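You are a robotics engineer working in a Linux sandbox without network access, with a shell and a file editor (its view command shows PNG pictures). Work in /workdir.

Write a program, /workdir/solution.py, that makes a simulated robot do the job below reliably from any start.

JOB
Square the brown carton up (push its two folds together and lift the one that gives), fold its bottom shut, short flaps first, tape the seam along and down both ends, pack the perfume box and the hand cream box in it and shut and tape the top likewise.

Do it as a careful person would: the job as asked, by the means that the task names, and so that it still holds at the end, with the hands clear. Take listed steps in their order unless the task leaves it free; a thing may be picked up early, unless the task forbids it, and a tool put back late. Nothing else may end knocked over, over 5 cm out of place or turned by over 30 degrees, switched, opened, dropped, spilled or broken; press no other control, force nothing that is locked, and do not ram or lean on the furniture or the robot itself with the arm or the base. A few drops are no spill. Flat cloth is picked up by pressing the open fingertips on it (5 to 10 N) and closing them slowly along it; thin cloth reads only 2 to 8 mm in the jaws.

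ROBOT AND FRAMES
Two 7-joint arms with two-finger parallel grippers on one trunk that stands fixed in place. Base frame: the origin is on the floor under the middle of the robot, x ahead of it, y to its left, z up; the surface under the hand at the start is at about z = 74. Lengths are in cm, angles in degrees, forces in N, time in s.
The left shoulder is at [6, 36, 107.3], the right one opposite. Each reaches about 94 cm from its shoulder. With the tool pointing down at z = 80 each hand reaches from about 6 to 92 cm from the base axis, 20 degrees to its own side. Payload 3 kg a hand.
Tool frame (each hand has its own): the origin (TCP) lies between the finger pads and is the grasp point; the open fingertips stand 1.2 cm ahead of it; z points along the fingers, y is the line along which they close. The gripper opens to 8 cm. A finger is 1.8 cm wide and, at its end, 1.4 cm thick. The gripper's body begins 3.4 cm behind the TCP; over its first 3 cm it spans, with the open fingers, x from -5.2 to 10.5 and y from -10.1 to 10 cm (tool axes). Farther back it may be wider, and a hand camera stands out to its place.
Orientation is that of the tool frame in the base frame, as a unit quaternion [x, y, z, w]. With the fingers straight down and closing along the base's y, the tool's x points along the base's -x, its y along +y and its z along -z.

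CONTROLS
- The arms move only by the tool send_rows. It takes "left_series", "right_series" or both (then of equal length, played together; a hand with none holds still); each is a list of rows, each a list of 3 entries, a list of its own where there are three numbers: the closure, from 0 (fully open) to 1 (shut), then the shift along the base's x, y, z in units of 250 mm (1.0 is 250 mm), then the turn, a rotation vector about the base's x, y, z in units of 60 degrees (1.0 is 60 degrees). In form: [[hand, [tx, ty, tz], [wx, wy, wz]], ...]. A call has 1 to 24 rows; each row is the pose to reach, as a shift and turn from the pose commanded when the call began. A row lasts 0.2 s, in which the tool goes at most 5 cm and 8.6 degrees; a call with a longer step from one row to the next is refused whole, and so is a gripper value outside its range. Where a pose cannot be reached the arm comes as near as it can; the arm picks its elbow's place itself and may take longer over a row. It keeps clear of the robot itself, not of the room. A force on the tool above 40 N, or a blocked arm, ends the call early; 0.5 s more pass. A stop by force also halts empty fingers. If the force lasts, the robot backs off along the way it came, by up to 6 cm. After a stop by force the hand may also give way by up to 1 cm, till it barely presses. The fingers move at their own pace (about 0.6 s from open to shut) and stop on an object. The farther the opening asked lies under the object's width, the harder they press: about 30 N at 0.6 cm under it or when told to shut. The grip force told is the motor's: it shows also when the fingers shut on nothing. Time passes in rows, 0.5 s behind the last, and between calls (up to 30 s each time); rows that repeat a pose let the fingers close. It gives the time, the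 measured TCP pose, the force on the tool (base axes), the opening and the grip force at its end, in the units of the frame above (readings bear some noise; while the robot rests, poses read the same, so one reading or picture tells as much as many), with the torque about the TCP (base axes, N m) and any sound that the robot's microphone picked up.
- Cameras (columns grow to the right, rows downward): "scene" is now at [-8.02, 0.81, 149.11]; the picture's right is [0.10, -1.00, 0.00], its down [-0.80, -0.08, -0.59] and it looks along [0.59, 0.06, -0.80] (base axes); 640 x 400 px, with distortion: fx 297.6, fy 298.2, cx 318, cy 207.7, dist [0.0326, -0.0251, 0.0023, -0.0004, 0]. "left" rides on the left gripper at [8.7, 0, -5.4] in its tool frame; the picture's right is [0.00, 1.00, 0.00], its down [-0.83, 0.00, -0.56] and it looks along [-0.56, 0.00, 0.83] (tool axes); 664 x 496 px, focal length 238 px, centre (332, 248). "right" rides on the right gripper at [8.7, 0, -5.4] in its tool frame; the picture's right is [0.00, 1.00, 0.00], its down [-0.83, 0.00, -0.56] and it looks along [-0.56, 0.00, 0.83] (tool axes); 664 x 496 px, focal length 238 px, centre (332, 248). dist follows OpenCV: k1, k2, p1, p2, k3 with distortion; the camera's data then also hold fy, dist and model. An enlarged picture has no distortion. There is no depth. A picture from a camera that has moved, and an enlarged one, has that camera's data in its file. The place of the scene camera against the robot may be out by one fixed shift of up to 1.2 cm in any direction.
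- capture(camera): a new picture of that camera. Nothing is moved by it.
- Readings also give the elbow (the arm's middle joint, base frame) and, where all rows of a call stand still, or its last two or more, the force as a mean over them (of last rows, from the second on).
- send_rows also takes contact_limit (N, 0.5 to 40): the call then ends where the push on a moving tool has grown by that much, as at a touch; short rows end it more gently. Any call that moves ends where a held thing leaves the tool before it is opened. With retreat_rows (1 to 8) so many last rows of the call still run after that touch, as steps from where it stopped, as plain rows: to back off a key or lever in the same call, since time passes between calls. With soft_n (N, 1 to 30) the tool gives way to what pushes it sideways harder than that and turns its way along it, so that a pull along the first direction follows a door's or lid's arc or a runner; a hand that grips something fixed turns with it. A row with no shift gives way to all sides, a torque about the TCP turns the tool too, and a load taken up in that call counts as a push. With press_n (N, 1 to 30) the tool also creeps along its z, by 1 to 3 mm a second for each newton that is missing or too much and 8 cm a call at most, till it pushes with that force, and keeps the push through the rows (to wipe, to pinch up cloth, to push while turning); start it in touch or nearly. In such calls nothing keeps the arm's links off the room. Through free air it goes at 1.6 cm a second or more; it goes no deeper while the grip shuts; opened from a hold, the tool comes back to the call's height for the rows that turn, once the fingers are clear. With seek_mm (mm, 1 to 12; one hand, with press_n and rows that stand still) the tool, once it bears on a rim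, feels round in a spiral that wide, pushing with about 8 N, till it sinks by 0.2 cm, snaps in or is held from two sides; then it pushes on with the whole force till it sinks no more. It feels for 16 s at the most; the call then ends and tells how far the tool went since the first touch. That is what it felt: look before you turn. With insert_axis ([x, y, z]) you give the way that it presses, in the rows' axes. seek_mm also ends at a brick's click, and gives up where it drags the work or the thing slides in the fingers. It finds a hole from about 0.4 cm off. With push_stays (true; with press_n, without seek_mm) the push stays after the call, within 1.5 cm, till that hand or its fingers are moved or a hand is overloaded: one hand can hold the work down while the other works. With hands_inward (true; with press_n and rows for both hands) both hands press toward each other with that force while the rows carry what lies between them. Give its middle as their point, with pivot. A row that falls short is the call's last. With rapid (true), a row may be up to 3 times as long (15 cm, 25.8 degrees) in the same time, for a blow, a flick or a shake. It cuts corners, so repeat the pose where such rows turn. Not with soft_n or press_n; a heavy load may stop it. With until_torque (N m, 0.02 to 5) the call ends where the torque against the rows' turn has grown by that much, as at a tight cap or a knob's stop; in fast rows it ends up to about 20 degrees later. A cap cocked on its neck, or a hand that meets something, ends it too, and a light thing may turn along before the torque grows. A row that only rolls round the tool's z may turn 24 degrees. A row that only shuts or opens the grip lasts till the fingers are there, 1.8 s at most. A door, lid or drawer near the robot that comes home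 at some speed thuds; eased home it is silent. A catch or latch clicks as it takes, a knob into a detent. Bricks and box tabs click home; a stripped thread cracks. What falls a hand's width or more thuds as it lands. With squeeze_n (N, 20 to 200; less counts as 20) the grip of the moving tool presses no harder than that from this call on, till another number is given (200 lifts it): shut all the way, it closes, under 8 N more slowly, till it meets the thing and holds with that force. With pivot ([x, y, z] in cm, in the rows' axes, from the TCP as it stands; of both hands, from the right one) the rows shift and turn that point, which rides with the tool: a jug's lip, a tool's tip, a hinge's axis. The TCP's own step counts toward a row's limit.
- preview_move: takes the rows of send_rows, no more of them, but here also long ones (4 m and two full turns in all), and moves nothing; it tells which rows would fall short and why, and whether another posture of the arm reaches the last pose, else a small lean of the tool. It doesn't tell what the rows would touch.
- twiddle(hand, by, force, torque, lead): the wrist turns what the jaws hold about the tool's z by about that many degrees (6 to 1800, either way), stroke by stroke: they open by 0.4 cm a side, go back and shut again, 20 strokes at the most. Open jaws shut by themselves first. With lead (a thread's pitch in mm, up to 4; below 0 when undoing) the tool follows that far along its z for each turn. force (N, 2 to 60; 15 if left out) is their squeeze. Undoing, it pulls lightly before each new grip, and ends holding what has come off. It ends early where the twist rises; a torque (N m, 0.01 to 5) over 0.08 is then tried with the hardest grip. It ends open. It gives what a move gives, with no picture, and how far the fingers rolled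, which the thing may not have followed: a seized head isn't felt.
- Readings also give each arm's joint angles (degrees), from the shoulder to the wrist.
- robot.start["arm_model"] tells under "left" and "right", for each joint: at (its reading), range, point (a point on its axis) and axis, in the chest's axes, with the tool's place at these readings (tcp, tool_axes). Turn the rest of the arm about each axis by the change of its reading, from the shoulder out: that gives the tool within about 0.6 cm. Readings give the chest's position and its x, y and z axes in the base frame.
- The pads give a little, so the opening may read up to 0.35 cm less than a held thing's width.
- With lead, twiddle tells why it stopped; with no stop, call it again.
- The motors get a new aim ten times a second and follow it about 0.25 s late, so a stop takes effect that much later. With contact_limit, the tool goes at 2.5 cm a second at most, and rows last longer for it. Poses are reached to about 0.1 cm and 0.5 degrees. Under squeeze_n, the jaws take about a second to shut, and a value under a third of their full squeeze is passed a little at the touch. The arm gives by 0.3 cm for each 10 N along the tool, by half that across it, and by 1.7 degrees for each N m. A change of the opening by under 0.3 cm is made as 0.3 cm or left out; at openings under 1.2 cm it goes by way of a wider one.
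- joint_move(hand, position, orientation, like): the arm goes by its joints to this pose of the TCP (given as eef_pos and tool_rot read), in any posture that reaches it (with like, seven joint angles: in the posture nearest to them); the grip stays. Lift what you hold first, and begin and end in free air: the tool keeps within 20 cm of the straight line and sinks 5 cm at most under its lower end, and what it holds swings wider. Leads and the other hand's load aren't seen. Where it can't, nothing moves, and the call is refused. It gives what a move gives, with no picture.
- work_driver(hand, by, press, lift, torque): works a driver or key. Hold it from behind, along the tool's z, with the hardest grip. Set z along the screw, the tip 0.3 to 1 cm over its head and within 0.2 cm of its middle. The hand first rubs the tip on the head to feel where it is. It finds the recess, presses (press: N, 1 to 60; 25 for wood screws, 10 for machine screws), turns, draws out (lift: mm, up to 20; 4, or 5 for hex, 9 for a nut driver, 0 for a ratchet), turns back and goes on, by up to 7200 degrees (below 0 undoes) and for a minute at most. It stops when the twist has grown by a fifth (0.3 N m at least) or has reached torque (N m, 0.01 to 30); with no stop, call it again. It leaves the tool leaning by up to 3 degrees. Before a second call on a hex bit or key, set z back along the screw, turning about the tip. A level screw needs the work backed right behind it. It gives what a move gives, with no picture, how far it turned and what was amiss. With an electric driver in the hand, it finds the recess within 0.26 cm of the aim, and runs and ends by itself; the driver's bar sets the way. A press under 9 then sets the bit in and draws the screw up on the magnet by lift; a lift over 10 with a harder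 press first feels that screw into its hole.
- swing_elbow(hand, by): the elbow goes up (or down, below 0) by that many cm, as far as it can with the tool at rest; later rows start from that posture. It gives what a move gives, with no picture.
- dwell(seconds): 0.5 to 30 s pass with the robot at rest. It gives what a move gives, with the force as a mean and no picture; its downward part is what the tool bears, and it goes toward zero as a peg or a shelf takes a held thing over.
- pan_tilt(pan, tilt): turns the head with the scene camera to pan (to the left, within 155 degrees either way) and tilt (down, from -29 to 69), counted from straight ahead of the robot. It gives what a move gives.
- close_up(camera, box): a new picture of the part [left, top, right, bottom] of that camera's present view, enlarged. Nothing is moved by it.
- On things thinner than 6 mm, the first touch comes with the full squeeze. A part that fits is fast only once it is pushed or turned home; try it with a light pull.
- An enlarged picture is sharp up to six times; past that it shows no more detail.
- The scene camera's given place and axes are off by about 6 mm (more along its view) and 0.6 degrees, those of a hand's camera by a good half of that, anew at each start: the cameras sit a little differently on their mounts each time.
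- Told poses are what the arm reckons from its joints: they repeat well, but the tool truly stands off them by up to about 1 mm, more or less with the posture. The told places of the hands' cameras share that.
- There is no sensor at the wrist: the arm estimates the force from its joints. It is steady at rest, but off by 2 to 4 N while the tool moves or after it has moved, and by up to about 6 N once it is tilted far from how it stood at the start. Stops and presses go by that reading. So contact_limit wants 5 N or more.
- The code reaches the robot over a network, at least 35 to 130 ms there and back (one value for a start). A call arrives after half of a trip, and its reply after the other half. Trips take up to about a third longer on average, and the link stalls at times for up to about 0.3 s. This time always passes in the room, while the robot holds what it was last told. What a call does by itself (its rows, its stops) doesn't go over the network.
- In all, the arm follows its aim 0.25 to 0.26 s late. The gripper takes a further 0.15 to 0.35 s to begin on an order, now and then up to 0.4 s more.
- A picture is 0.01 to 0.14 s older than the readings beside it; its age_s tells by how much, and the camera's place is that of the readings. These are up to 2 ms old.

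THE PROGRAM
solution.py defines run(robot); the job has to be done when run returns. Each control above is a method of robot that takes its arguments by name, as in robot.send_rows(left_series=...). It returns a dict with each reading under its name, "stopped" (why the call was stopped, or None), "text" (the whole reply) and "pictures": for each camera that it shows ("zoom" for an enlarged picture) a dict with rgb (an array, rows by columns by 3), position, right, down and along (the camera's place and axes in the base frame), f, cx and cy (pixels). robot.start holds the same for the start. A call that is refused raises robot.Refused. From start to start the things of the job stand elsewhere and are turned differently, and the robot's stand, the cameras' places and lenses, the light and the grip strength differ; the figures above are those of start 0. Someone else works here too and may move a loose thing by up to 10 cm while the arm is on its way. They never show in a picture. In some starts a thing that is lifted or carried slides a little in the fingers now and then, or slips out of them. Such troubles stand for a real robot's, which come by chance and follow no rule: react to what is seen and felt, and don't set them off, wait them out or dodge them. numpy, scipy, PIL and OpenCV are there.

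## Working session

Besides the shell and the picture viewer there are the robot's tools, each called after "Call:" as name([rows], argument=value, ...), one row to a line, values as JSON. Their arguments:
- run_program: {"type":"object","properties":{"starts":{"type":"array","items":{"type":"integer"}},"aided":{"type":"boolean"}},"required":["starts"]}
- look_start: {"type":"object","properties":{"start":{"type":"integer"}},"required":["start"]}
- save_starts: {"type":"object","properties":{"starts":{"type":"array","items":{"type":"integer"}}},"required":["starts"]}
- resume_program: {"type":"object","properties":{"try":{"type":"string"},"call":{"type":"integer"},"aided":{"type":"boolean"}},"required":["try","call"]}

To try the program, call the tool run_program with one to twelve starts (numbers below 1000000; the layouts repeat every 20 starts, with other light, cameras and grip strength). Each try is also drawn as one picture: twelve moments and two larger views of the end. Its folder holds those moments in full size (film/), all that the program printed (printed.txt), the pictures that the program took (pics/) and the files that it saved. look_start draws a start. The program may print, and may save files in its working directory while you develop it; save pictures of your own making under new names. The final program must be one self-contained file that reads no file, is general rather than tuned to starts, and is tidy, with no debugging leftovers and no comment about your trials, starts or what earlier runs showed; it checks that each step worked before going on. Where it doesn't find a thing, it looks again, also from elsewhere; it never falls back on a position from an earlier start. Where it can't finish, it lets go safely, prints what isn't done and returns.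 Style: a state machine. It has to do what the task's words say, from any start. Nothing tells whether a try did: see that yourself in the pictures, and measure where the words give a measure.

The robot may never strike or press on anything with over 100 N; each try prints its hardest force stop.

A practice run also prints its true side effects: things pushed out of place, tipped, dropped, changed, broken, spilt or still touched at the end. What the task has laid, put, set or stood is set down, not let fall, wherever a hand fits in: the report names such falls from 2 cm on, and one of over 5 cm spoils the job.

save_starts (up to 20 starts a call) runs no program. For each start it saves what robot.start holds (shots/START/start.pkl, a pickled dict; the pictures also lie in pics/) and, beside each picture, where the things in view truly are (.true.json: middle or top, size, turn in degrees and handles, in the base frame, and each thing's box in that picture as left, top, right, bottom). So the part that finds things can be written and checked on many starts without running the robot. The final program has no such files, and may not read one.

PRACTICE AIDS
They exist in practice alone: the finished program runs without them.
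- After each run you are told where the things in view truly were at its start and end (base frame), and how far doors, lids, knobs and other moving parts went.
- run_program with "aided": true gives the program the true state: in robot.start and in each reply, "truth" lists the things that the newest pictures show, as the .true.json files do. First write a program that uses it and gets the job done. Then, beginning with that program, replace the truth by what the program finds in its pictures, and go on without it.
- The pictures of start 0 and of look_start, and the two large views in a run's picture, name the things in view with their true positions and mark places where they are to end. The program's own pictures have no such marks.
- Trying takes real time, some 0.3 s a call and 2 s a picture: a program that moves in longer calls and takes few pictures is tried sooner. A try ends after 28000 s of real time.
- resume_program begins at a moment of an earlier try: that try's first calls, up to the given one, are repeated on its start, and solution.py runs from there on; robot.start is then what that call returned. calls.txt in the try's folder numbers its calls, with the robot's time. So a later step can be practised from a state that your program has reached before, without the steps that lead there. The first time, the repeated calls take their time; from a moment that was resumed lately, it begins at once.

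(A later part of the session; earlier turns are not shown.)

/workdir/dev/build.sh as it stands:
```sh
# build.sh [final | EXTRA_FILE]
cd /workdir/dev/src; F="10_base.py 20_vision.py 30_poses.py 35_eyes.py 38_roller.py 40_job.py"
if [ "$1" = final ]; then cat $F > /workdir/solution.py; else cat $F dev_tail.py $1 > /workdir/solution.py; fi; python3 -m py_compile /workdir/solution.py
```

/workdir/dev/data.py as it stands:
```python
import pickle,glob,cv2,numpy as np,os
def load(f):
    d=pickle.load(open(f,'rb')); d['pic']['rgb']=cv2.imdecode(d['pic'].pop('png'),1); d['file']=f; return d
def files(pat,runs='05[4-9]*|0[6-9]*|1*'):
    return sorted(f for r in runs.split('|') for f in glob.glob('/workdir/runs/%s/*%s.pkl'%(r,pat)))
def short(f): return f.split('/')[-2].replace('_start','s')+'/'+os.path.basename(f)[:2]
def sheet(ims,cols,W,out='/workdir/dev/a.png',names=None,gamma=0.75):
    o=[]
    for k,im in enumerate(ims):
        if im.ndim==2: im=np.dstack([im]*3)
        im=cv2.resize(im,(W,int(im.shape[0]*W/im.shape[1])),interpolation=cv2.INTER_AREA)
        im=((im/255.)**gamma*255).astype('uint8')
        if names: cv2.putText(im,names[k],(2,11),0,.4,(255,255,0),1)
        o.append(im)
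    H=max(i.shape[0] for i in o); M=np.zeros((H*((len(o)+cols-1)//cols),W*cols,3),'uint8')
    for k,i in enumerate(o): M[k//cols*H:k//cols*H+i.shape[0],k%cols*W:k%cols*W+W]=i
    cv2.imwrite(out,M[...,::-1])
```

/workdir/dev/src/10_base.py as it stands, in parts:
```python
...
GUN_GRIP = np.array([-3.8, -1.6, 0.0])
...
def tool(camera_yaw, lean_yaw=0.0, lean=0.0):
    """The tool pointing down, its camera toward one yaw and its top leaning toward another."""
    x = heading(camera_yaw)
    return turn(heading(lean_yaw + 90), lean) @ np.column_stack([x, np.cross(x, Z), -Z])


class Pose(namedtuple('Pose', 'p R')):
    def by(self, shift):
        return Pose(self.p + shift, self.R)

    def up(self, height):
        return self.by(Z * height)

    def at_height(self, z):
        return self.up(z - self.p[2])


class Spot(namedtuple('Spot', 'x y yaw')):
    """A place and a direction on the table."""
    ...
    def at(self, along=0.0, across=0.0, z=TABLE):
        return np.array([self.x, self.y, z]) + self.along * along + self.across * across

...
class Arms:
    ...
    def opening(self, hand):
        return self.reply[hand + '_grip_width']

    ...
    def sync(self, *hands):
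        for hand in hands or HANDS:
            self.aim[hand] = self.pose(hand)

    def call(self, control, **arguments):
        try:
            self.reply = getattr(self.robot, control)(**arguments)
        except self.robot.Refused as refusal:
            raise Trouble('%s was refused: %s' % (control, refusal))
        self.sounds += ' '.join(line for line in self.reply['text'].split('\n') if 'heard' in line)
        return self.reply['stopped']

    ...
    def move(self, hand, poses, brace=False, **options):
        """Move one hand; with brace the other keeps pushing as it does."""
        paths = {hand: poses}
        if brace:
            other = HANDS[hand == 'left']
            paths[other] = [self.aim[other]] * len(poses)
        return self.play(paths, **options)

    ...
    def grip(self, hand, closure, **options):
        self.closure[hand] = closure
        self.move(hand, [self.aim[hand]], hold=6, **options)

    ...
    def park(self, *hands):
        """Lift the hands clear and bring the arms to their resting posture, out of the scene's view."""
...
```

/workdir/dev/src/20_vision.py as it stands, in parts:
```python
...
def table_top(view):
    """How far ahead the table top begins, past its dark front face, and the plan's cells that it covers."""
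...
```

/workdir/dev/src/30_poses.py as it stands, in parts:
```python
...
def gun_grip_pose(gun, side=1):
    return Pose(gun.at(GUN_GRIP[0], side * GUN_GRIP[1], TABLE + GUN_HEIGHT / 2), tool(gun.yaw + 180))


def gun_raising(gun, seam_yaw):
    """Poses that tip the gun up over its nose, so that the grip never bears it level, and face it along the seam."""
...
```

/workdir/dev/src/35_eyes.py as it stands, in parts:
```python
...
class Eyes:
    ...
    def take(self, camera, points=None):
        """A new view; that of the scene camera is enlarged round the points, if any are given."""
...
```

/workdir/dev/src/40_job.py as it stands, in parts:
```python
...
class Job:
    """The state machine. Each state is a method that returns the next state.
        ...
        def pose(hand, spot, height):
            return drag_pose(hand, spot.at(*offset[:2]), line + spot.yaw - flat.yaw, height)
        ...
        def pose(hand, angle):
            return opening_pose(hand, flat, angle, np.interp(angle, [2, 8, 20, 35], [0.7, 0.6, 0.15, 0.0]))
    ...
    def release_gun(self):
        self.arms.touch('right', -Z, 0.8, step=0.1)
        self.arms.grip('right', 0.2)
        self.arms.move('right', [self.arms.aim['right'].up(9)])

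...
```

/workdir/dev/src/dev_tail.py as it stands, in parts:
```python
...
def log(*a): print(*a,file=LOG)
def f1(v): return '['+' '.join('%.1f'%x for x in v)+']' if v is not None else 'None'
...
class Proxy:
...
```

Call:
resume_program(try="065_start6", call=71, aided=true)

```text
start 6: the program ran to its end; ended at 225 s after 30 calls; force stops 1, the hardest at 40 N; side effects: none; picture: runs/068_start6/film.png
truly, at the start (base frame, cm): brown carton middle [46.7, -8.9, 74.2], turned -107.0 degrees; perfume box middle [54.6, 26.5, 76.4], turned 114.0 degrees; brown carton inside top [42.6, -7.6, 81.8], turned -107.0 degrees; hand cream box middle [43.8, 21.3, 76.2], turned 119.0 degrees; brown carton back top flap middle [50.5, -25.7, 75.1], turned to 0.0 degrees (shut 90.0, open 0.0); brown carton back wall middle [42.3, -23.2, 75.1], turned to 178.0 degrees (shut 90.0, open 0.0); brown carton front top flap middle [54.9, -11.4, 74.2], turned to 0.0 degrees (shut 90.0, open 0.0); brown carton left top flap middle [55.6, -7.9, 74.8], turned to 0.0 degrees (shut 90.0, open 0.0); wooden tray middle [49.2, 23.9, 74.6], turned -154.0 degrees; brown carton left wall middle [47.7, -5.5, 74.8], turned to 2.0 degrees (shut 90.0, open 0.0); brown carton back bottom flap middle [34.0, -20.6, 75.1], turned to 0.0 degrees (shut 90.0, open 0.0); brown carton front bottom flap middle [38.4, -6.3, 74.2], turned to 0.0 degrees (shut 90.0, open 0.0); brown carton left bottom flap middle [39.8, -3.1, 74.8], turned to 0.0 degrees (shut 90.0, open 0.0); red tape gun middle [50.8, -50.8, 76.9], turned -3.0 degrees; carton leaflet middle [90.5, -25.0, 87.3], turned -84.0 degrees
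truly, at the end (base frame, cm): brown carton middle [49.1, -6.0, 86.4], turned -154.0 degrees; perfume box middle [54.6, 26.5, 76.4], turned 114.0 degrees; brown carton inside top [52.5, -12.9, 90.6], turned -154.0 degrees; hand cream box middle [43.8, 21.3, 76.2], turned 119.0 degrees; red tape gun middle [52.0, -31.5, 79.3], turned -128.0 degrees; wooden tray middle [49.2, 23.9, 74.6], turned -154.0 degrees; brown carton back bottom flap middle [55.0, -16.9, 93.7], turned to 50.2 degrees (shut 90.0, open 0.0); brown carton front bottom flap middle [50.4, -8.6, 93.7], turned to 50.0 degrees (shut 90.0, open 0.0); brown carton back wall middle [56.3, -19.6, 86.4], turned to 88.2 degrees (shut 90.0, open 0.0); brown carton right bottom flap middle [46.0, -15.9, 90.5], turned to 94.1 degrees (shut 90.0, open 0.0); brown carton right wall middle [42.7, -17.7, 86.4], turned to 91.8 degrees (shut 90.0, open 0.0); brown carton left bottom flap middle [59.4, -9.7, 90.6], turned to 92.8 degrees (shut 90.0, open 0.0); brown carton back top flap middle [56.3, -19.5, 77.8], turned to 0.5 degrees (shut 90.0, open 0.0)
truly, parts that move: brown carton back top flap turns from 90 (shut) to 0 (open) degrees: 0 at the start, 0 to 0.8 on the way, 0.5 at the end; brown carton back wall turns from 90 (shut) to 0 (open) degrees: 178 at the start, 45 to 178 on the way, 88.2 at the end; brown carton front top flap turns from 90 (shut) to 0 (open) degrees: 0 at the start, 0 to 0.8 on the way, 0.2 at the end; brown carton left top flap turns from 90 (shut) to 0 (open) degrees: 0 at the start, 0 to 0 on the way, -0 at the end; brown carton left wall turns from 90 (shut) to 0 (open) degrees: 2 at the start, 2 to 135 on the way, 92.2 at the end; brown carton back bottom flap turns from 90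 (shut) to 0 (open) degrees: 0 at the start, 0 to 90.4 on the way, 50.2 at the end; brown carton front bottom flap turns from 90 (shut) to 0 (open) degrees: 0 at the start, 0 to 90.4 on the way, 50 at the end; brown carton left bottom flap turns from 90 (shut) to 0 (open) degrees: 0 at the start, 0 to 154.9 on the way, 92.8 at the end
probe: stopped in row 2 (right hand): the held thing left the tool; the commanded pose is now the measured one
```

```bash
cd /workdir; grep -v "^left\|^right\|^time\|touch True" runs/068_start6/log.txt | cut -c1-200
```

```text
STATE #71 t=158 probe elbows 0 0
    gun 1 [51.4 -51.2 -3.5] err(al 0.58 ac -0.33 yaw -0.5) (1.8s)
trial 0 0 0 side 1 [50.8 -50.8 -3.0]
   #76 send_rows [] stopped in row 17 (right hand): the held thing left the tool; the commanded pose is now the measured one
  LOST stopped in row 17 (right hand): the held thing left the tool; the commanded pose is now the measured one [46.9 -52.2 96.4]
    gun 1 [40.9 -49.6 -28.8] err(al 0.72 ac -0.34 yaw 1.2) (1.3s)
trial 1 0.55 0 side 1 [40.4 -49.0 -30.0]
  raised w2.20 g20 t=185
  dwelt w2.20
    gun 1 [55.0 -52.1 0.5] err(al 0.81 ac -0.23 yaw 0.5) (1.8s)
trial 2 0 -0.45 side 1 [54.2 -51.9 0.0]
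  raised w3.17 g20 t=215
  dwelt w3.17
   #99 send_rows [] stopped in row 13 (right hand): the force on the tool passed its limit at 40 N (the readings are from after the stop); the commanded pose is now the measured one
  LOST stopped in row 13 (right hand): the force on the tool passed its limit at 40 N (the readings are from after the stop); the commanded pose is now the measured one [50.5 -53.8 90.7]
   #101 send_rows [] stopped in row 2 (right hand): the held thing left the tool; the commanded pose is now the measured one
   TROUBLE l [42.0 26.0 110.1] e[0.0 0.0 0.0] F[-0.1 -1.0 -0.3] w7.99 g0 J[3,-33,11,146,7,67,10] | r [48.7 -51.9 107.7] e[0.0 0.0 0.0] F[0.7 0.3 -1.9] w0.00 g15 J[-7,11,-16,103,5,108,6]
```

```bash
cd /workdir; python3 - <<'EOF'
import pickle,glob
for f in sorted(glob.glob('runs/066_start6/*.pkl'))[-1:]+sorted(glob.glob('runs/068_start6/*.pkl'))[-1:]:
    d=pickle.load(open(f,'rb')); print(f,d['truth'].get('red tape gun'))
import json
for i in range(20):
    T={t['name']:t for t in json.load(open(glob.glob('shots/%d/pics/*scene*.true.json'%i)[0]))} if isinstance(json.load(open(glob.glob('shots/%d/pics/*scene*.true.json'%i)[0])),list) else None
    if T is None: T={t['name']:t for t in json.load(open(glob.glob('shots/%d/pics/*scene*.true.json'%i)[0]))['things']}
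    g=T.get('red tape gun'); l=T.get('carton leaflet'); print(i,g and (g['centre'],g['yaw']),l and l['centre'][:2])
EOF
cat dev/v.py
```

```text
runs/066_start6/089_probe_zoom.pkl {'name': 'red tape gun', 'centre': [49.6, -52.5, 90.7], 'size': [30.7, 12.5, 5.8], 'yaw': -43.0, 'tilt': 62, 'foot_top_z': [75.7, 105.7], 'handles': [[45.2, -50.8, 98.9]]}
runs/068_start6/094_probe_zoom.pkl {'name': 'red tape gun', 'centre': [54.2, -51.9, 76.9], 'size': [30.7, 12.5, 5.8], 'yaw': 0.0, 'tilt': 0, 'foot_top_z': [74.0, 79.8], 'handles': [[44.9, -53.6, 76.9]]}
0 ([52.4, -55.4, 76.9], 18.0) [90.8, -22.5]
1 ([72.1, -49.7, 76.9], -13.0) None
2 ([61.9, -55.1, 76.9], 17.0) None
3 ([47.6, -47.0, 76.9], 0.0) [85.5, -16.0]
4 ([60.7, -45.3, 76.9], -4.0) None
5 ([49.8, -49.7, 76.9], -18.0) None
6 ([50.8, -50.8, 76.9], -3.0) [90.5, -25.0]
7 None None
8 None [91.6, -15.6]
9 ([54.2, -50.5, 76.9], -11.0) None
10 ([59.5, -46.2, 76.9], -12.0) None
11 ([60.3, -48.2, 76.9], -23.0) None
12 ([58.6, -55.5, 76.9], 8.0) None
13 ([52.6, -51.9, 76.9], 0.0) None
14 ([52.8, -47.2, 76.9], 16.0) [90.8, -23.7]
15 ([44.9, -42.4, 76.9], -11.0) [85.7, -20.1]
16 ([55.6, -51.2, 76.9], -7.0) None
17 ([49.5, -48.6, 76.9], -5.0) [90.8, -17.3]
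18 ([45.5, -54.6, 76.9], -17.0) [85.5, -28.8]
19 None None
import sys,time; sys.path.insert(0,'/workdir/dev')
from data import *
for f in ('10_base','20_vision','30_poses','35_eyes'): exec(open('/workdir/dev/src/%s.py'%f).read())
exec(open('/workdir/dev/src_aided/truth_eyes.py').read().split('class Eyes')[0].replace("LOG=open('log.txt','w',buffering=1)",""))
def mode_tint(v,pts):
    c=v.sample(v.chroma,pts).reshape(-1,2); c=c[~np.isnan(c[:,0])]
    H,a,b=np.histogram2d(*c.T,bins=200,range=[[-.5,.5],[-.25,.75]]); H=cv2.GaussianBlur(H,(0,0),3); i,j=np.unravel_index(H.argmax(),H.shape); return np.array([a[i],b[j]])+.0025
GRID=np.stack(np.meshgrid(np.arange(20,115,.5),np.arange(-85,50,.5),[74.],indexing='ij'),-1)[:,:,0]
def draw(v,solids,rgb):
    im=rgb.copy(); c,_=cv2.findContours(v.silhouette(solids),cv2.RETR_LIST,cv2.CHAIN_APPROX_NONE); cv2.drawContours(im,c,-1,(0,255,0),1); return im
def rundirs(runs): return sorted(d for r in runs.split('|') for d in glob.glob('/workdir/runs/'+r))
def scene_tint(d): return mode_tint(View(load(glob.glob(d+'/*surveyz_zoom.pkl')[0])['pic']),GRID)
import json
def shot(k):
    s=pickle.load(open('/workdir/shots/%d/start.pkl'%k,'rb')); p=dict(s['pictures']['scene']); K=np.array([[p['f'],0,p['cx']],[0,p['fy'],p['cy']],[0,0,1]]); K2=K.copy(); K2[1,1]=p['f']
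    p['rgb']=cv2.undistort(p['rgb'],K,np.array(p['dist']),None,K2); T={}
    for f in glob.glob('/workdir/shots/%d/pics/*.true.json'%k):
        d=json.load(open(f)); T.update({t['name']:t for t in (d if isinstance(d,list) else d['things'])})
    return p,s,T
def hand_tint(rd,h): return commonest_tint(View(shot(int(rd.split('start')[1]))[1]['pictures'][h]))
def tints(rd):
    o={h:hand_tint(rd,h) for h in HANDS}; o['zoom']=scene_tint(rd); return o
```

View /workdir/runs/068_start6/film/11_225s.png

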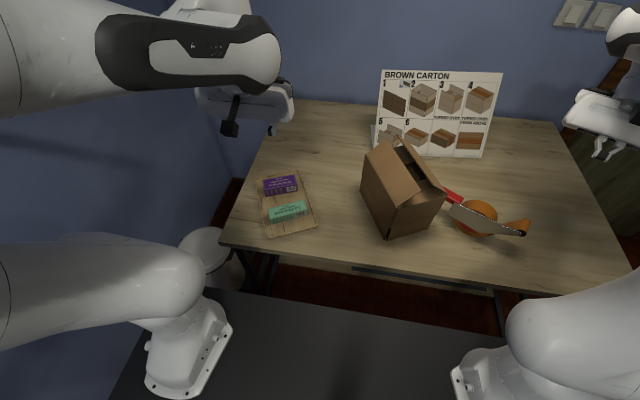

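```bash
cd /workdir; cat > dev/slip_lab.py <<'EOF'

def run(robot):
    px=Proxy(robot); job=Job(px); a=job.arms; e=job.eyes
    def truth():
        e.take('scene'); return px.T.get('red tape gun')
    def inhand(tag):
        t=truth(); p,R=a.pose('right')
        if t is None: return log('   ',tag,'not in view w%.2f'%a.opening('right'))
        A=R@tool(180).T; c=A.T@(np.array(t['centre'])-p)+GUN_GRIP; h=A.T@(np.array(t['handles'][0])-p)+GUN_GRIP-[-9.3,-1.7,0]
        log('   ',tag,'centre',f1(c),'handle',f1(h),'w%.2f g%.0f t%.0f'%(a.opening('right'),a.reply['right_gripper_force'],a.reply['time']))
    try:
        a.park(); e.overview=e.take('scene'); edge,e.top=table_top(e.overview)
        for trial in range(5):
            t=truth()
            if t is None: log('gun not in view'); break
            g=Spot(*t['centre'][:2],t['yaw']); d=np.array(t['handles'][0])-g.at(); side=1 if d@g.across<0 else -1
            log('trial',trial,f1(g),'z',t['centre'][2],'tilt',t['tilt'],'side',side,'edge',edge)
            if t['tilt']>5 or abs(g.yaw)>100: break
            a.closure['right']=0.2
            a.move('right',[gun_grip_pose(g).up(h) for h in (28,9,4,0)],hold=1); a.grip('right',1.0,squeeze_n=200)
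            home=Spot(edge+22,-50,0); tag='raise'
            try:
                a.move('right',gun_raising(g,205),step=2); inhand(tag)
                tag='carry'; up=gun_raising(home,205)[-1]
                a.move('right',[up.up(8),up.up(8).by(12*Y),up.up(8)]); inhand(tag)
                tag='dwell'; a.call('dwell',seconds=10); inhand(tag)
                tag='lower'; a.move('right',gun_raising(home,205)[::-1],step=2); inhand(tag); job.release_gun()
            except Trouble as tr:
                log('  LOST in',tag,str(tr)[:60],f1(a.pose('right').p),'t%.0f'%a.reply['time']); a.sync(); a.grip('right',0.2); a.move('right',[a.aim['right'].at_height(104)])
            a.park('right')
        t=truth(); log('end',t and (t['centre'],t['yaw'],t['tilt']))
    except Exception: log(traceback.format_exc())
    px.pan_tilt(pan=150,tilt=-20)
EOF
bash dev/build.sh /workdir/dev/slip_lab.py
```

```text
(no output)
```

Call:
run_program(starts=[4,5,6,26,46,25], aided=true)

```text
start 4: the program ran to its end; ended at 195 s after 86 calls; force stops 0; side effects: none; picture: runs/069_start4/film.png
truly, at the start (base frame, cm): brown carton middle [58.4, -10.5, 74.2], turned 43.0 degrees; perfume box middle [55.7, 18.7, 76.4], turned -45.0 degrees; brown carton inside top [61.3, -13.6, 81.8], turned 43.0 degrees; hand cream box middle [63.8, 27.5, 76.2], turned -40.0 degrees; brown carton left bottom flap middle [61.4, -18.9, 74.8], turned to 0.0 degrees (shut 90.0, open 0.0); brown carton left wall middle [55.8, -12.9, 74.8], turned to 2.0 degrees (shut 90.0, open 0.0); brown carton front bottom flap middle [64.3, -16.8, 74.2], turned to 0.0 degrees (shut 90.0, open 0.0); wooden tray middle [59.8, 23.1, 74.6], turned 47.0 degrees; red tape gun middle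 [60.7, -45.3, 76.9], turned -4.0 degrees; brown carton left top flap middle [50.2, -6.8, 74.8], turned to 0.0 degrees (shut 90.0, open 0.0); brown carton front top flap middle [52.5, -4.2, 74.2], turned to 0.0 degrees (shut 90.0, open 0.0); brown carton back top flap middle [63.5, 6.0, 75.1], turned to 0.0 degrees (shut 90.0, open 0.0); brown carton back bottom flap middle [75.3, -6.7, 75.1], turned to 0.0 degrees (shut 90.0, open 0.0); brown carton back wall middle [69.4, -0.3, 75.1], turned to 178.0 degrees (shut 90.0, open 0.0)
truly, at the end (base frame, cm): brown carton middle [58.4, -10.5, 74.2], turned 43.0 degrees; perfume box middle [55.7, 18.7, 76.4], turned -45.0 degrees; brown carton inside top [61.3, -13.6, 81.8], turned 43.0 degrees; hand cream box middle [63.8, 27.5, 76.2], turned -40.0 degrees; wooden tray middle [59.8, 23.1, 74.6], turned 47.0 degrees; red tape gun middle [61.6, -49.9, 76.9], turned 0.0 degrees
truly, parts that move: brown carton left bottom flap turns from 90 (shut) to 0 (open) degrees: 0 at the start, 0 to 0 on the way, 0 at the end; brown carton left wall turns from 90 (shut) to 0 (open) degrees: 2 at the start, 2 to 2 on the way, 2 at the end; brown carton front bottom flap turns from 90 (shut) to 0 (open) degrees: 0 at the start, 0 to 0 on the way, 0 at the end; brown carton left top flap turns from 90 (shut) to 0 (open) degrees: 0 at the start, 0 to 0 on the way, 0 at the end; brown carton front top flap turns from 90 (shut) to 0 (open) degrees: 0 at the start, 0 to 0 on the way, 0 at the end; brown carton back top flap turns from 90 (shut) to 0 (open) degrees: 0 at the start, 0 to 0 on the way, 0 at the end; brown carton back bottom flap turns from 90 (shut) to 0 (open) degrees: 0 at the start, 0 to 0 on the way, 0 at the end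; brown carton back wall turns from 90 (shut) to 0 (open) degrees: 178 at the start, 178 to 178 on the way, 178 at the end

start 5: the program ran to its end; ended at 170 s after 78 calls; force stops 0; side effects: none; picture: runs/069_start5/film.png
truly, at the start (base frame, cm): brown carton middle [53.6, -10.5, 74.2], turned -55.0 degrees; perfume box middle [47.8, 19.4, 76.4], turned -108.0 degrees; brown carton inside top [50.1, -13.0, 81.8], turned -55.0 degrees; hand cream box middle [59.4, 16.3, 76.2], turned -103.0 degrees; wooden tray middle [53.6, 17.8, 74.6], turned -15.0 degrees; brown carton back bottom flap middle [55.1, -27.8, 75.1], turned to 0.0 degrees (shut 90.0, open 0.0); brown carton back wall middle [62.2, -22.8, 75.1], turned to 178.0 degrees (shut 90.0, open 0.0); brown carton front bottom flap middle [46.5, -15.5, 74.2], turned to 0.0 degrees (shut 90.0, open 0.0); brown carton left bottom flap middle [44.8, -12.4, 74.8], turned to 0.0 degrees (shut 90.0, open 0.0); brown carton left wall middle [51.6, -7.7, 74.8], turned to 2.0 degrees (shut 90.0, open 0.0); red tape gun middle [49.8, -49.7, 76.9], turned -18.0 degrees; brown carton back top flap middle [69.3, -17.9, 75.1], turned to 0.0 degrees (shut 90.0, open 0.0); brown carton front top flap middle [60.7, -5.6, 74.2], turned to 0.0 degrees (shut 90.0, open 0.0); brown carton left top flap middle [58.3, -2.9, 74.8], turned to 0.0 degrees (shut 90.0, open 0.0)
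truly, at the end (base frame, cm): brown carton middle [53.6, -10.5, 74.2], turned -55.0 degrees; perfume box middle [47.8, 19.4, 76.4], turned -108.0 degrees; brown carton inside top [50.1, -13.0, 81.8], turned -55.0 degrees; hand cream box middle [59.4, 16.3, 76.2], turned -103.0 degrees; red tape gun middle [50.9, -49.9, 76.9], turned 0.0 degrees; wooden tray middle [53.6, 17.8, 74.6], turned -15.0 degrees; brown carton back bottom flap middle [55.1, -27.8, 75.1], turned to 0.0 degrees (shut 90.0, open 0.0)
truly, parts that move: brown carton back bottom flap turns from 90 (shut) to 0 (open) degrees: 0 at the start, 0 to 0 on the way, 0 at the end; brown carton back wall turns from 90 (shut) to 0 (open) degrees: 178 at the start, 178 to 178 on the way, 178 at the end; brown carton front bottom flap turns from 90 (shut) to 0 (open) degrees: 0 at the start, 0 to 0 on the way, 0 at the end; brown carton left bottom flap turns from 90 (shut) to 0 (open) degrees: 0 at the start, 0 to 0 on the way, 0 at the end; brown carton left wall turns from 90 (shut) to 0 (open) degrees: 2 at the start, 2 to 2 on the way, 2 at the end; brown carton back top flap turns from 90 (shut) to 0 (open) degrees: 0 at the start, 0 to 0 on the way, 0 at the end; brown carton front top flap turns from 90 (shut) to 0 (open) degrees: 0 at the start, 0 to 0 on the way, 0 at the end; brown carton left top flap turns from 90 (shut) to 0 (open) degrees: 0 at the start, 0 to 0 on the way, 0 at the end

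start 6: the program ran to its end; ended at 191 s after 86 calls; force stops 0; side effects: none; picture: runs/069_start6/film.png
truly, at the start (base frame, cm): brown carton middle [46.7, -8.9, 74.2], turned -107.0 degrees; perfume box middle [54.6, 26.5, 76.4], turned 114.0 degrees; brown carton inside top [42.6, -7.6, 81.8], turned -107.0 degrees; hand cream box middle [43.8, 21.3, 76.2], turned 119.0 degrees; brown carton back top flap middle [50.5, -25.7, 75.1], turned to 0.0 degrees (shut 90.0, open 0.0); brown carton back wall middle [42.3, -23.2, 75.1], turned to 178.0 degrees (shut 90.0, open 0.0); brown carton front top flap middle [54.9, -11.4, 74.2], turned to 0.0 degrees (shut 90.0, open 0.0); brown carton left top flap middle [55.6, -7.9, 74.8], turned to 0.0 degrees (shut 90.0, open 0.0); wooden tray middle [49.2, 23.9, 74.6], turned -154.0 degrees; brown carton left wall middle [47.7, -5.5, 74.8], turned to 2.0 degrees (shut 90.0, open 0.0); brown carton back bottom flap middle [34.0, -20.6, 75.1], turned to 0.0 degrees (shut 90.0, open 0.0); brown carton front bottom flap middle [38.4, -6.3, 74.2], turned to 0.0 degrees (shut 90.0, open 0.0); brown carton left bottom flap middle [39.8, -3.1, 74.8], turned to 0.0 degrees (shut 90.0, open 0.0); red tape gun middle [50.8, -50.8, 76.9], turned -3.0 degrees; carton leaflet middle [90.5, -25.0, 87.3], turned -84.0 degrees
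truly, at the end (base frame, cm): brown carton middle [46.7, -8.9, 74.2], turned -107.0 degrees; perfume box middle [54.6, 26.5, 76.4], turned 114.0 degrees; brown carton inside top [42.6, -7.6, 81.8], turned -107.0 degrees; hand cream box middle [43.8, 21.3, 76.2], turned 119.0 degrees; red tape gun middle [51.2, -49.9, 76.9], turned 1.0 degrees; wooden tray middle [49.2, 23.9, 74.6], turned -154.0 degrees; brown carton right wall middle [41.2, -26.6, 74.4], turned to 2.0 degrees (shut 90.0, open 0.0); brown carton back top flap middle [50.5, -25.7, 75.1], turned to 0.0 degrees (shut 90.0, open 0.0); brown carton back wall middle [42.3, -23.2, 75.1], turned to 178.0 degrees (shut 90.0, open 0.0); brown carton right bottom flap middle [33.3, -24.1, 74.4], turned to -0.0 degrees (shut 90.0, open 0.0); brown carton back bottom flap middle [34.0, -20.6, 75.1], turned to 0.0 degrees (shut 90.0, open 0.0)
truly, parts that move: brown carton back top flap turns from 90 (shut) to 0 (open) degrees: 0 at the start, 0 to 0 on the way, 0 at the end; brown carton back wall turns from 90 (shut) to 0 (open) degrees: 178 at the start, 178 to 178 on the way, 178 at the end; brown carton front top flap turns from 90 (shut) to 0 (open) degrees: 0 at the start, 0 to 0 on the way, 0 at the end; brown carton left top flap turns from 90 (shut) to 0 (open) degrees: 0 at the start, 0 to 0 on the way, 0 at the end; brown carton left wall turns from 90 (shut) to 0 (open) degrees: 2 at the start, 2 to 2 on the way, 2 at the end; brown carton back bottom flap turns from 90 (shut) to 0 (open) degrees: 0 at the start, 0 to 0 on the way, 0 at the end; brown carton front bottom flap turns from 90 (shut) to 0 (open) degrees: 0 at the start, 0 to 0 on the way, 0 at the end; brown carton left bottom flap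 turns from 90 (shut) to 0 (open) degrees: 0 at the start, 0 to 0 on the way, 0 at the end

start 26: the program ran to its end; ended at 192 s after 86 calls; force stops 0; side effects: none; picture: runs/069_start26/film.png
truly, at the start (base frame, cm): brown carton middle [46.7, -8.9, 74.2], turned -107.0 degrees; perfume box middle [54.6, 26.5, 76.4], turned 114.0 degrees; brown carton inside top [42.6, -7.6, 81.8], turned -107.0 degrees; hand cream box middle [43.8, 21.2, 76.2], turned 119.0 degrees; brown carton left top flap middle [55.6, -8.0, 74.8], turned to 0.0 degrees (shut 90.0, open 0.0); brown carton front top flap middle [54.9, -11.4, 74.2], turned to 0.0 degrees (shut 90.0, open 0.0); brown carton back top flap middle [50.5, -25.7, 75.1], turned to 0.0 degrees (shut 90.0, open 0.0); carton leaflet middle [90.4, -25.0, 87.3], turned -84.0 degrees; brown carton left wall middle [47.7, -5.5, 74.8], turned to 2.0 degrees (shut 90.0, open 0.0); wooden tray middle [49.2, 23.9, 74.6], turned -154.0 degrees; brown carton back wall middle [42.2, -23.2, 75.1], turned to 178.0 degrees (shut 90.0, open 0.0); brown carton left bottom flap middle [39.8, -3.1, 74.8], turned to 0.0 degrees (shut 90.0, open 0.0); brown carton front bottom flap middle [38.4, -6.3, 74.2], turned to 0.0 degrees (shut 90.0, open 0.0); brown carton back bottom flap middle [34.0, -20.7, 75.1], turned to 0.0 degrees (shut 90.0, open 0.0); red tape gun middle [50.7, -50.9, 76.9], turned -3.0 degrees
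truly, at the end (base frame, cm): brown carton middle [46.7, -8.9, 74.2], turned -107.0 degrees; perfume box middle [54.6, 26.5, 76.4], turned 114.0 degrees; brown carton inside top [42.6, -7.6, 81.8], turned -107.0 degrees; hand cream box middle [43.8, 21.2, 76.2], turned 119.0 degrees; red tape gun middle [52.1, -49.8, 76.9], turned 0.0 degrees; wooden tray middle [49.2, 23.9, 74.6], turned -154.0 degrees; brown carton right top flap middle [49.1, -29.0, 74.4], turned to -0.0 degrees (shut 90.0, open 0.0); brown carton right wall middle [41.2, -26.6, 74.4], turned to 2.0 degrees (shut 90.0, open 0.0); brown carton back top flap middle [50.5, -25.7, 75.1], turned to 0.0 degrees (shut 90.0, open 0.0); brown carton back wall middle [42.2, -23.2, 75.1], turned to 178.0 degrees (shut 90.0, open 0.0); brown carton right bottom flap middle [33.3, -24.1, 74.4], turned to -0.0 degrees (shut 90.0, open 0.0); brown carton back bottom flap middle [34.0, -20.7, 75.1], turned to 0.0 degrees (shut 90.0, open 0.0)
truly, parts that move: brown carton left top flap turns from 90 (shut) to 0 (open) degrees: 0 at the start, 0 to 0 on the way, 0 at the end; brown carton front top flap turns from 90 (shut) to 0 (open) degrees: 0 at the start, 0 to 0 on the way, 0 at the end; brown carton back top flap turns from 90 (shut) to 0 (open) degrees: 0 at the start, 0 to 0 on the way, 0 at the end; brown carton left wall turns from 90 (shut) to 0 (open) degrees: 2 at the start, 2 to 2 on the way, 2 at the end; brown carton back wall turns from 90 (shut) to 0 (open) degrees: 178 at the start, 178 to 178 on the way, 178 at the end; brown carton left bottom flap turns from 90 (shut) to 0 (open) degrees: 0 at the start, 0 to 0 on the way, 0 at the end; brown carton front bottom flap turns from 90 (shut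) to 0 (open) degrees: 0 at the start, 0 to 0 on the way, 0 at the end; brown carton back bottom flap turns from 90 (shut) to 0 (open) degrees: 0 at the start, 0 to 0 on the way, 0 at the end

start 46: the program ran to its end; ended at 190 s after 86 calls; force stops 0; side effects: none; picture: runs/069_start46/film.png
truly, at the start (base frame, cm): brown carton middle [46.7, -8.9, 74.2], turned -107.0 degrees; perfume box middle [54.6, 26.5, 76.4], turned 114.0 degrees; brown carton inside top [42.6, -7.6, 81.8], turned -107.0 degrees; hand cream box middle [43.8, 21.2, 76.2], turned 119.0 degrees; brown carton front top flap middle [54.9, -11.4, 74.2], turned to 0.0 degrees (shut 90.0, open 0.0); brown carton back top flap middle [50.5, -25.7, 75.1], turned to 0.0 degrees (shut 90.0, open 0.0); brown carton left top flap middle [55.6, -8.0, 74.8], turned to 0.0 degrees (shut 90.0, open 0.0); brown carton back wall middle [42.2, -23.2, 75.1], turned to 178.0 degrees (shut 90.0, open 0.0); brown carton left wall middle [47.7, -5.5, 74.8], turned to 2.0 degrees (shut 90.0, open 0.0); wooden tray middle [49.2, 23.9, 74.6], turned -154.0 degrees; carton leaflet middle [90.4, -25.0, 87.3], turned -84.0 degrees; brown carton front bottom flap middle [38.4, -6.3, 74.2], turned to 0.0 degrees (shut 90.0, open 0.0); brown carton left bottom flap middle [39.8, -3.1, 74.8], turned to 0.0 degrees (shut 90.0, open 0.0); brown carton back bottom flap middle [34.0, -20.7, 75.1], turned to 0.0 degrees (shut 90.0, open 0.0); red tape gun middle [50.7, -50.9, 76.9], turned -3.0 degrees
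truly, at the end (base frame, cm): brown carton middle [46.7, -8.9, 74.2], turned -107.0 degrees; perfume box middle [54.6, 26.5, 76.4], turned 114.0 degrees; brown carton inside top [42.6, -7.6, 81.8], turned -107.0 degrees; hand cream box middle [43.8, 21.2, 76.2], turned 119.0 degrees; red tape gun middle [51.7, -49.9, 76.9], turned 0.0 degrees; wooden tray middle [49.2, 23.9, 74.6], turned -154.0 degrees; brown carton right top flap middle [49.1, -29.0, 74.4], turned to -0.0 degrees (shut 90.0, open 0.0); brown carton right wall middle [41.2, -26.6, 74.4], turned to 2.0 degrees (shut 90.0, open 0.0); brown carton back top flap middle [50.5, -25.7, 75.1], turned to 0.0 degrees (shut 90.0, open 0.0); brown carton back wall middle [42.2, -23.2, 75.1], turned to 178.0 degrees (shut 90.0, open 0.0); brown carton right bottom flap middle [33.3, -24.1, 74.4], turned to -0.0 degrees (shut 90.0, open 0.0); brown carton back bottom flap middle [34.0, -20.7, 75.1], turned to 0.0 degrees (shut 90.0, open 0.0)
truly, parts that move: brown carton front top flap turns from 90 (shut) to 0 (open) degrees: 0 at the start, 0 to 0 on the way, 0 at the end; brown carton back top flap turns from 90 (shut) to 0 (open) degrees: 0 at the start, 0 to 0 on the way, 0 at the end; brown carton left top flap turns from 90 (shut) to 0 (open) degrees: 0 at the start, 0 to 0 on the way, 0 at the end; brown carton back wall turns from 90 (shut) to 0 (open) degrees: 178 at the start, 178 to 178 on the way, 178 at the end; brown carton left wall turns from 90 (shut) to 0 (open) degrees: 2 at the start, 2 to 2 on the way, 2 at the end; brown carton front bottom flap turns from 90 (shut) to 0 (open) degrees: 0 at the start, 0 to 0 on the way, 0 at the end; brown carton left bottom flap turns from 90 (shut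) to 0 (open) degrees: 0 at the start, 0 to 0 on the way, 0 at the end; brown carton back bottom flap turns from 90 (shut) to 0 (open) degrees: 0 at the start, 0 to 0 on the way, 0 at the end

start 25: the program ran to its end; ended at 190 s after 86 calls; force stops 0; side effects: none; picture: runs/069_start25/film.png
truly, at the start (base frame, cm): brown carton middle [53.6, -10.5, 74.2], turned -55.0 degrees; perfume box middle [47.8, 19.4, 76.4], turned -108.0 degrees; brown carton inside top [50.1, -13.0, 81.8], turned -55.0 degrees; hand cream box middle [59.4, 16.3, 76.2], turned -103.0 degrees; brown carton back bottom flap middle [55.1, -27.8, 75.1], turned to 0.0 degrees (shut 90.0, open 0.0); brown carton back wall middle [62.2, -22.8, 75.1], turned to 178.0 degrees (shut 90.0, open 0.0); brown carton front bottom flap middle [46.5, -15.5, 74.2], turned to 0.0 degrees (shut 90.0, open 0.0); brown carton left bottom flap middle [44.8, -12.4, 74.8], turned to 0.0 degrees (shut 90.0, open 0.0); brown carton left wall middle [51.6, -7.7, 74.8], turned to 2.0 degrees (shut 90.0, open 0.0); brown carton back top flap middle [69.3, -17.9, 75.1], turned to 0.0 degrees (shut 90.0, open 0.0); brown carton front top flap middle [60.7, -5.6, 74.2], turned to 0.0 degrees (shut 90.0, open 0.0); brown carton left top flap middle [58.3, -2.9, 74.8], turned to 0.0 degrees (shut 90.0, open 0.0); red tape gun middle [49.8, -49.7, 76.9], turned -18.0 degrees; wooden tray middle [53.6, 17.8, 74.6], turned -15.0 degrees; carton leaflet middle [91.5, -20.3, 87.3], turned -70.0 degrees
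truly, at the end (base frame, cm): brown carton middle [53.6, -10.5, 74.2], turned -55.0 degrees; perfume box middle [47.8, 19.4, 76.4], turned -108.0 degrees; brown carton inside top [50.1, -13.0, 81.8], turned -55.0 degrees; hand cream box middle [59.4, 16.3, 76.2], turned -103.0 degrees; red tape gun middle [52.0, -49.9, 76.9], turned 0.0 degrees; wooden tray middle [53.6, 17.8, 74.6], turned -15.0 degrees; brown carton back bottom flap middle [55.1, -27.8, 75.1], turned to 0.0 degrees (shut 90.0, open 0.0)
truly, parts that move: brown carton back bottom flap turns from 90 (shut) to 0 (open) degrees: 0 at the start, 0 to 0 on the way, 0 at the end; brown carton back wall turns from 90 (shut) to 0 (open) degrees: 178 at the start, 178 to 178 on the way, 178 at the end; brown carton front bottom flap turns from 90 (shut) to 0 (open) degrees: 0 at the start, 0 to 0 on the way, 0 at the end; brown carton left bottom flap turns from 90 (shut) to 0 (open) degrees: 0 at the start, 0 to 0 on the way, 0 at the end; brown carton left wall turns from 90 (shut) to 0 (open) degrees: 2 at the start, 2 to 2 on the way, 2 at the end; brown carton back top flap turns from 90 (shut) to 0 (open) degrees: 0 at the start, 0 to 0 on the way, 0 at the end; brown carton front top flap turns from 90 (shut) to 0 (open) degrees: 0 at the start, 0 to 0 on the way, 0 at the end; brown carton left top flap turns from 90 (shut) to 0 (open) degrees: 0 at the start, 0 to 0 on the way, 0 at the end
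```

```bash
cd /workdir; for d in runs/069_*; do echo == $d; grep -v "^   #" $d/log.txt | awk '/centre/{ if ($0 ~ /centre \[-?0\.[0-2] -?0\.[0-2] -?0\.[0-2]\] handle \[-?0\.[0-3] -?0\.[0-3] -?0\.[0-3]\]/) {printf "."; if(!g){g=1; printf "%s", $(NF-1)}; next} } {print}' | cut -c1-150; done
```

```text
== runs/069_start25
trial 0 [49.8 -49.7 -18.0] z 76.9 tilt 0 side 1 edge 30.0
.g26...trial 1 [52.0 -49.8 0.0] z 76.9 tilt 0 side 1 edge 30.0
....trial 2 [52.0 -49.9 0.0] z 76.9 tilt 0 side 1 edge 30.0
....trial 3 [52.1 -49.8 0.0] z 76.9 tilt 0 side 1 edge 30.0
...    lower centre [0.1 0.3 -0.0] handle [0.1 0.2 -0.0] w2.20 g27 t142
trial 4 [52.0 -49.8 0.0] z 76.9 tilt 0 side 1 edge 30.0
...    lower centre [0.0 0.3 -0.1] handle [-0.1 0.1 -0.1] w2.20 g27 t178
end ([52.0, -49.9, 76.9], 0.0, 0)
== runs/069_start26
trial 0 [50.7 -50.9 -3.0] z 76.9 tilt 0 side 1 edge 30.0
.g32...trial 1 [52.1 -49.9 0.0] z 76.9 tilt 0 side 1 edge 30.0
....trial 2 [52.0 -49.9 0.0] z 76.9 tilt 0 side 1 edge 30.0
....trial 3 [52.0 -49.9 0.0] z 76.9 tilt 0 side 1 edge 30.0
....trial 4 [52.0 -49.9 0.0] z 76.9 tilt 0 side 1 edge 30.0
....end ([52.1, -49.8, 76.9], 0.0, 0)
== runs/069_start4
trial 0 [60.7 -45.3 -4.0] z 76.9 tilt 0 side 1 edge 39.5
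.g20...trial 1 [61.5 -49.9 0.0] z 76.9 tilt 0 side 1 edge 39.5
....trial 2 [61.7 -50.0 0.0] z 76.9 tilt 0 side 1 edge 39.5
....trial 3 [61.6 -49.9 0.0] z 76.9 tilt 0 side 1 edge 39.5
....trial 4 [61.6 -49.9 0.0] z 76.9 tilt 0 side 1 edge 39.5
...    lower centre [0.1 0.1 -0.3] handle [0.1 0.1 -0.3] w2.18 g21 t184
end ([61.6, -49.9, 76.9], 0.0, 0)
== runs/069_start46
trial 0 [50.7 -50.9 -3.0] z 76.9 tilt 0 side 1 edge 29.5
    raise centre [0.1 0.1 -0.3] handle [0.1 0.1 0.0] w2.19 g21 t16
    carry centre [0.1 0.1 -0.3] handle [0.1 0.0 0.1] w2.19 g21 t18
    dwell centre [0.1 0.1 -0.3] handle [0.1 0.0 0.1] w2.19 g22 t29
    lower centre [0.2 0.1 -0.3] handle [0.1 0.1 -0.4] w2.19 g21 t34
trial 1 [51.7 -50.0 0.0] z 76.9 tilt 0 side 1 edge 29.5
.g21..    lower centre [0.2 0.1 -0.4] handle [0.2 0.1 -0.4] w2.19 g21 t70
trial 2 [51.7 -49.9 0.0] z 76.9 tilt 0 side 1 edge 29.5
....trial 3 [51.7 -50.0 0.0] z 76.9 tilt 0 side 1 edge 29.5
    raise centre [0.1 0.1 -0.3] handle [0.0 0.1 0.0] w2.19 g21 t125
..    lower centre [0.2 0.1 -0.3] handle [0.1 0.1 -0.3] w2.19 g21 t143
trial 4 [51.7 -49.9 0.0] z 76.9 tilt 0 side 1 edge 29.5
    raise centre [0.0 0.2 -0.3] handle [0.0 0.1 0.1] w2.19 g21 t161
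    carry centre [0.0 0.1 -0.3] handle [0.0 0.1 0.2] w2.19 g21 t164
    dwell centre [0.0 0.1 -0.3] handle [0.0 0.0 0.2] w2.19 g21 t174
    lower centre [0.1 0.1 -0.3] handle [0.1 0.0 -0.3] w2.19 g21 t179
end ([51.7, -49.9, 76.9], 0.0, 0)
== runs/069_start5
trial 0 [49.8 -49.7 -18.0] z 76.9 tilt 0 side 1 edge 29.0
.g32...trial 1 [51.0 -50.0 0.0] z 76.9 tilt 0 side 1 edge 29.0
  LOST in raise stopped in row 13 (right hand): the held thing left the tool [47.2 -51.5 92.8] t51
trial 2 [43.5 -56.0 8.0] z 76.9 tilt 0 side 1 edge 29.0
....trial 3 [50.9 -50.0 0.0] z 76.9 tilt 0 side 1 edge 29.0
....trial 4 [51.1 -49.9 0.0] z 76.9 tilt 0 side 1 edge 29.0
....end ([50.9, -49.9, 76.9], 0.0, 0)
== runs/069_start6
trial 0 [50.8 -50.8 -3.0] z 76.9 tilt 0 side 1 edge 29.0
    raise centre [-0.0 0.1 -0.4] handle [-0.0 0.1 -0.0] w2.20 g20 t14
    carry centre [0.0 0.1 -0.3] handle [0.0 0.0 -0.1] w2.20 g20 t16
    dwell centre [-0.0 0.1 -0.4] handle [-0.0 0.1 -0.0] w2.20 g20 t27
    lower centre [0.1 0.1 -0.5] handle [0.1 0.0 -0.4] w2.20 g20 t32
trial 1 [51.1 -49.8 0.0] z 76.9 tilt 0 side 1 edge 29.0
.g20...trial 2 [51.1 -49.9 0.0] z 76.9 tilt 0 side 1 edge 29.0
    raise centre [0.1 0.1 -0.3] handle [0.0 0.1 0.2] w2.20 g20 t88
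    carry centre [0.2 0.1 -0.4] handle [0.1 0.1 0.2] w2.20 g20 t90
    dwell centre [0.1 0.1 -0.3] handle [0.1 0.2 0.1] w2.20 g20 t101
    lower centre [0.3 0.1 -0.3] handle [0.3 0.1 -0.3] w2.20 g20 t106
trial 3 [51.2 -49.9 0.0] z 76.9 tilt 0 side 1 edge 29.0
..    dwell centre [-0.1 0.2 -0.3] handle [-0.1 0.1 0.2] w2.20 g20 t137
    lower centre [0.2 0.1 -0.3] handle [0.2 0.0 -0.2] w2.20 g20 t142
trial 4 [51.1 -49.8 1.0] z 76.9 tilt 0 side 1 edge 29.0
..    dwell centre [0.2 0.1 -0.3] handle [0.1 0.1 0.1] w2.20 g20 t175
    lower centre [0.3 0.2 -0.3] handle [0.3 0.1 -0.4] w2.20 g20 t180
end ([51.2, -49.9, 76.9], 1.0, 0)
```

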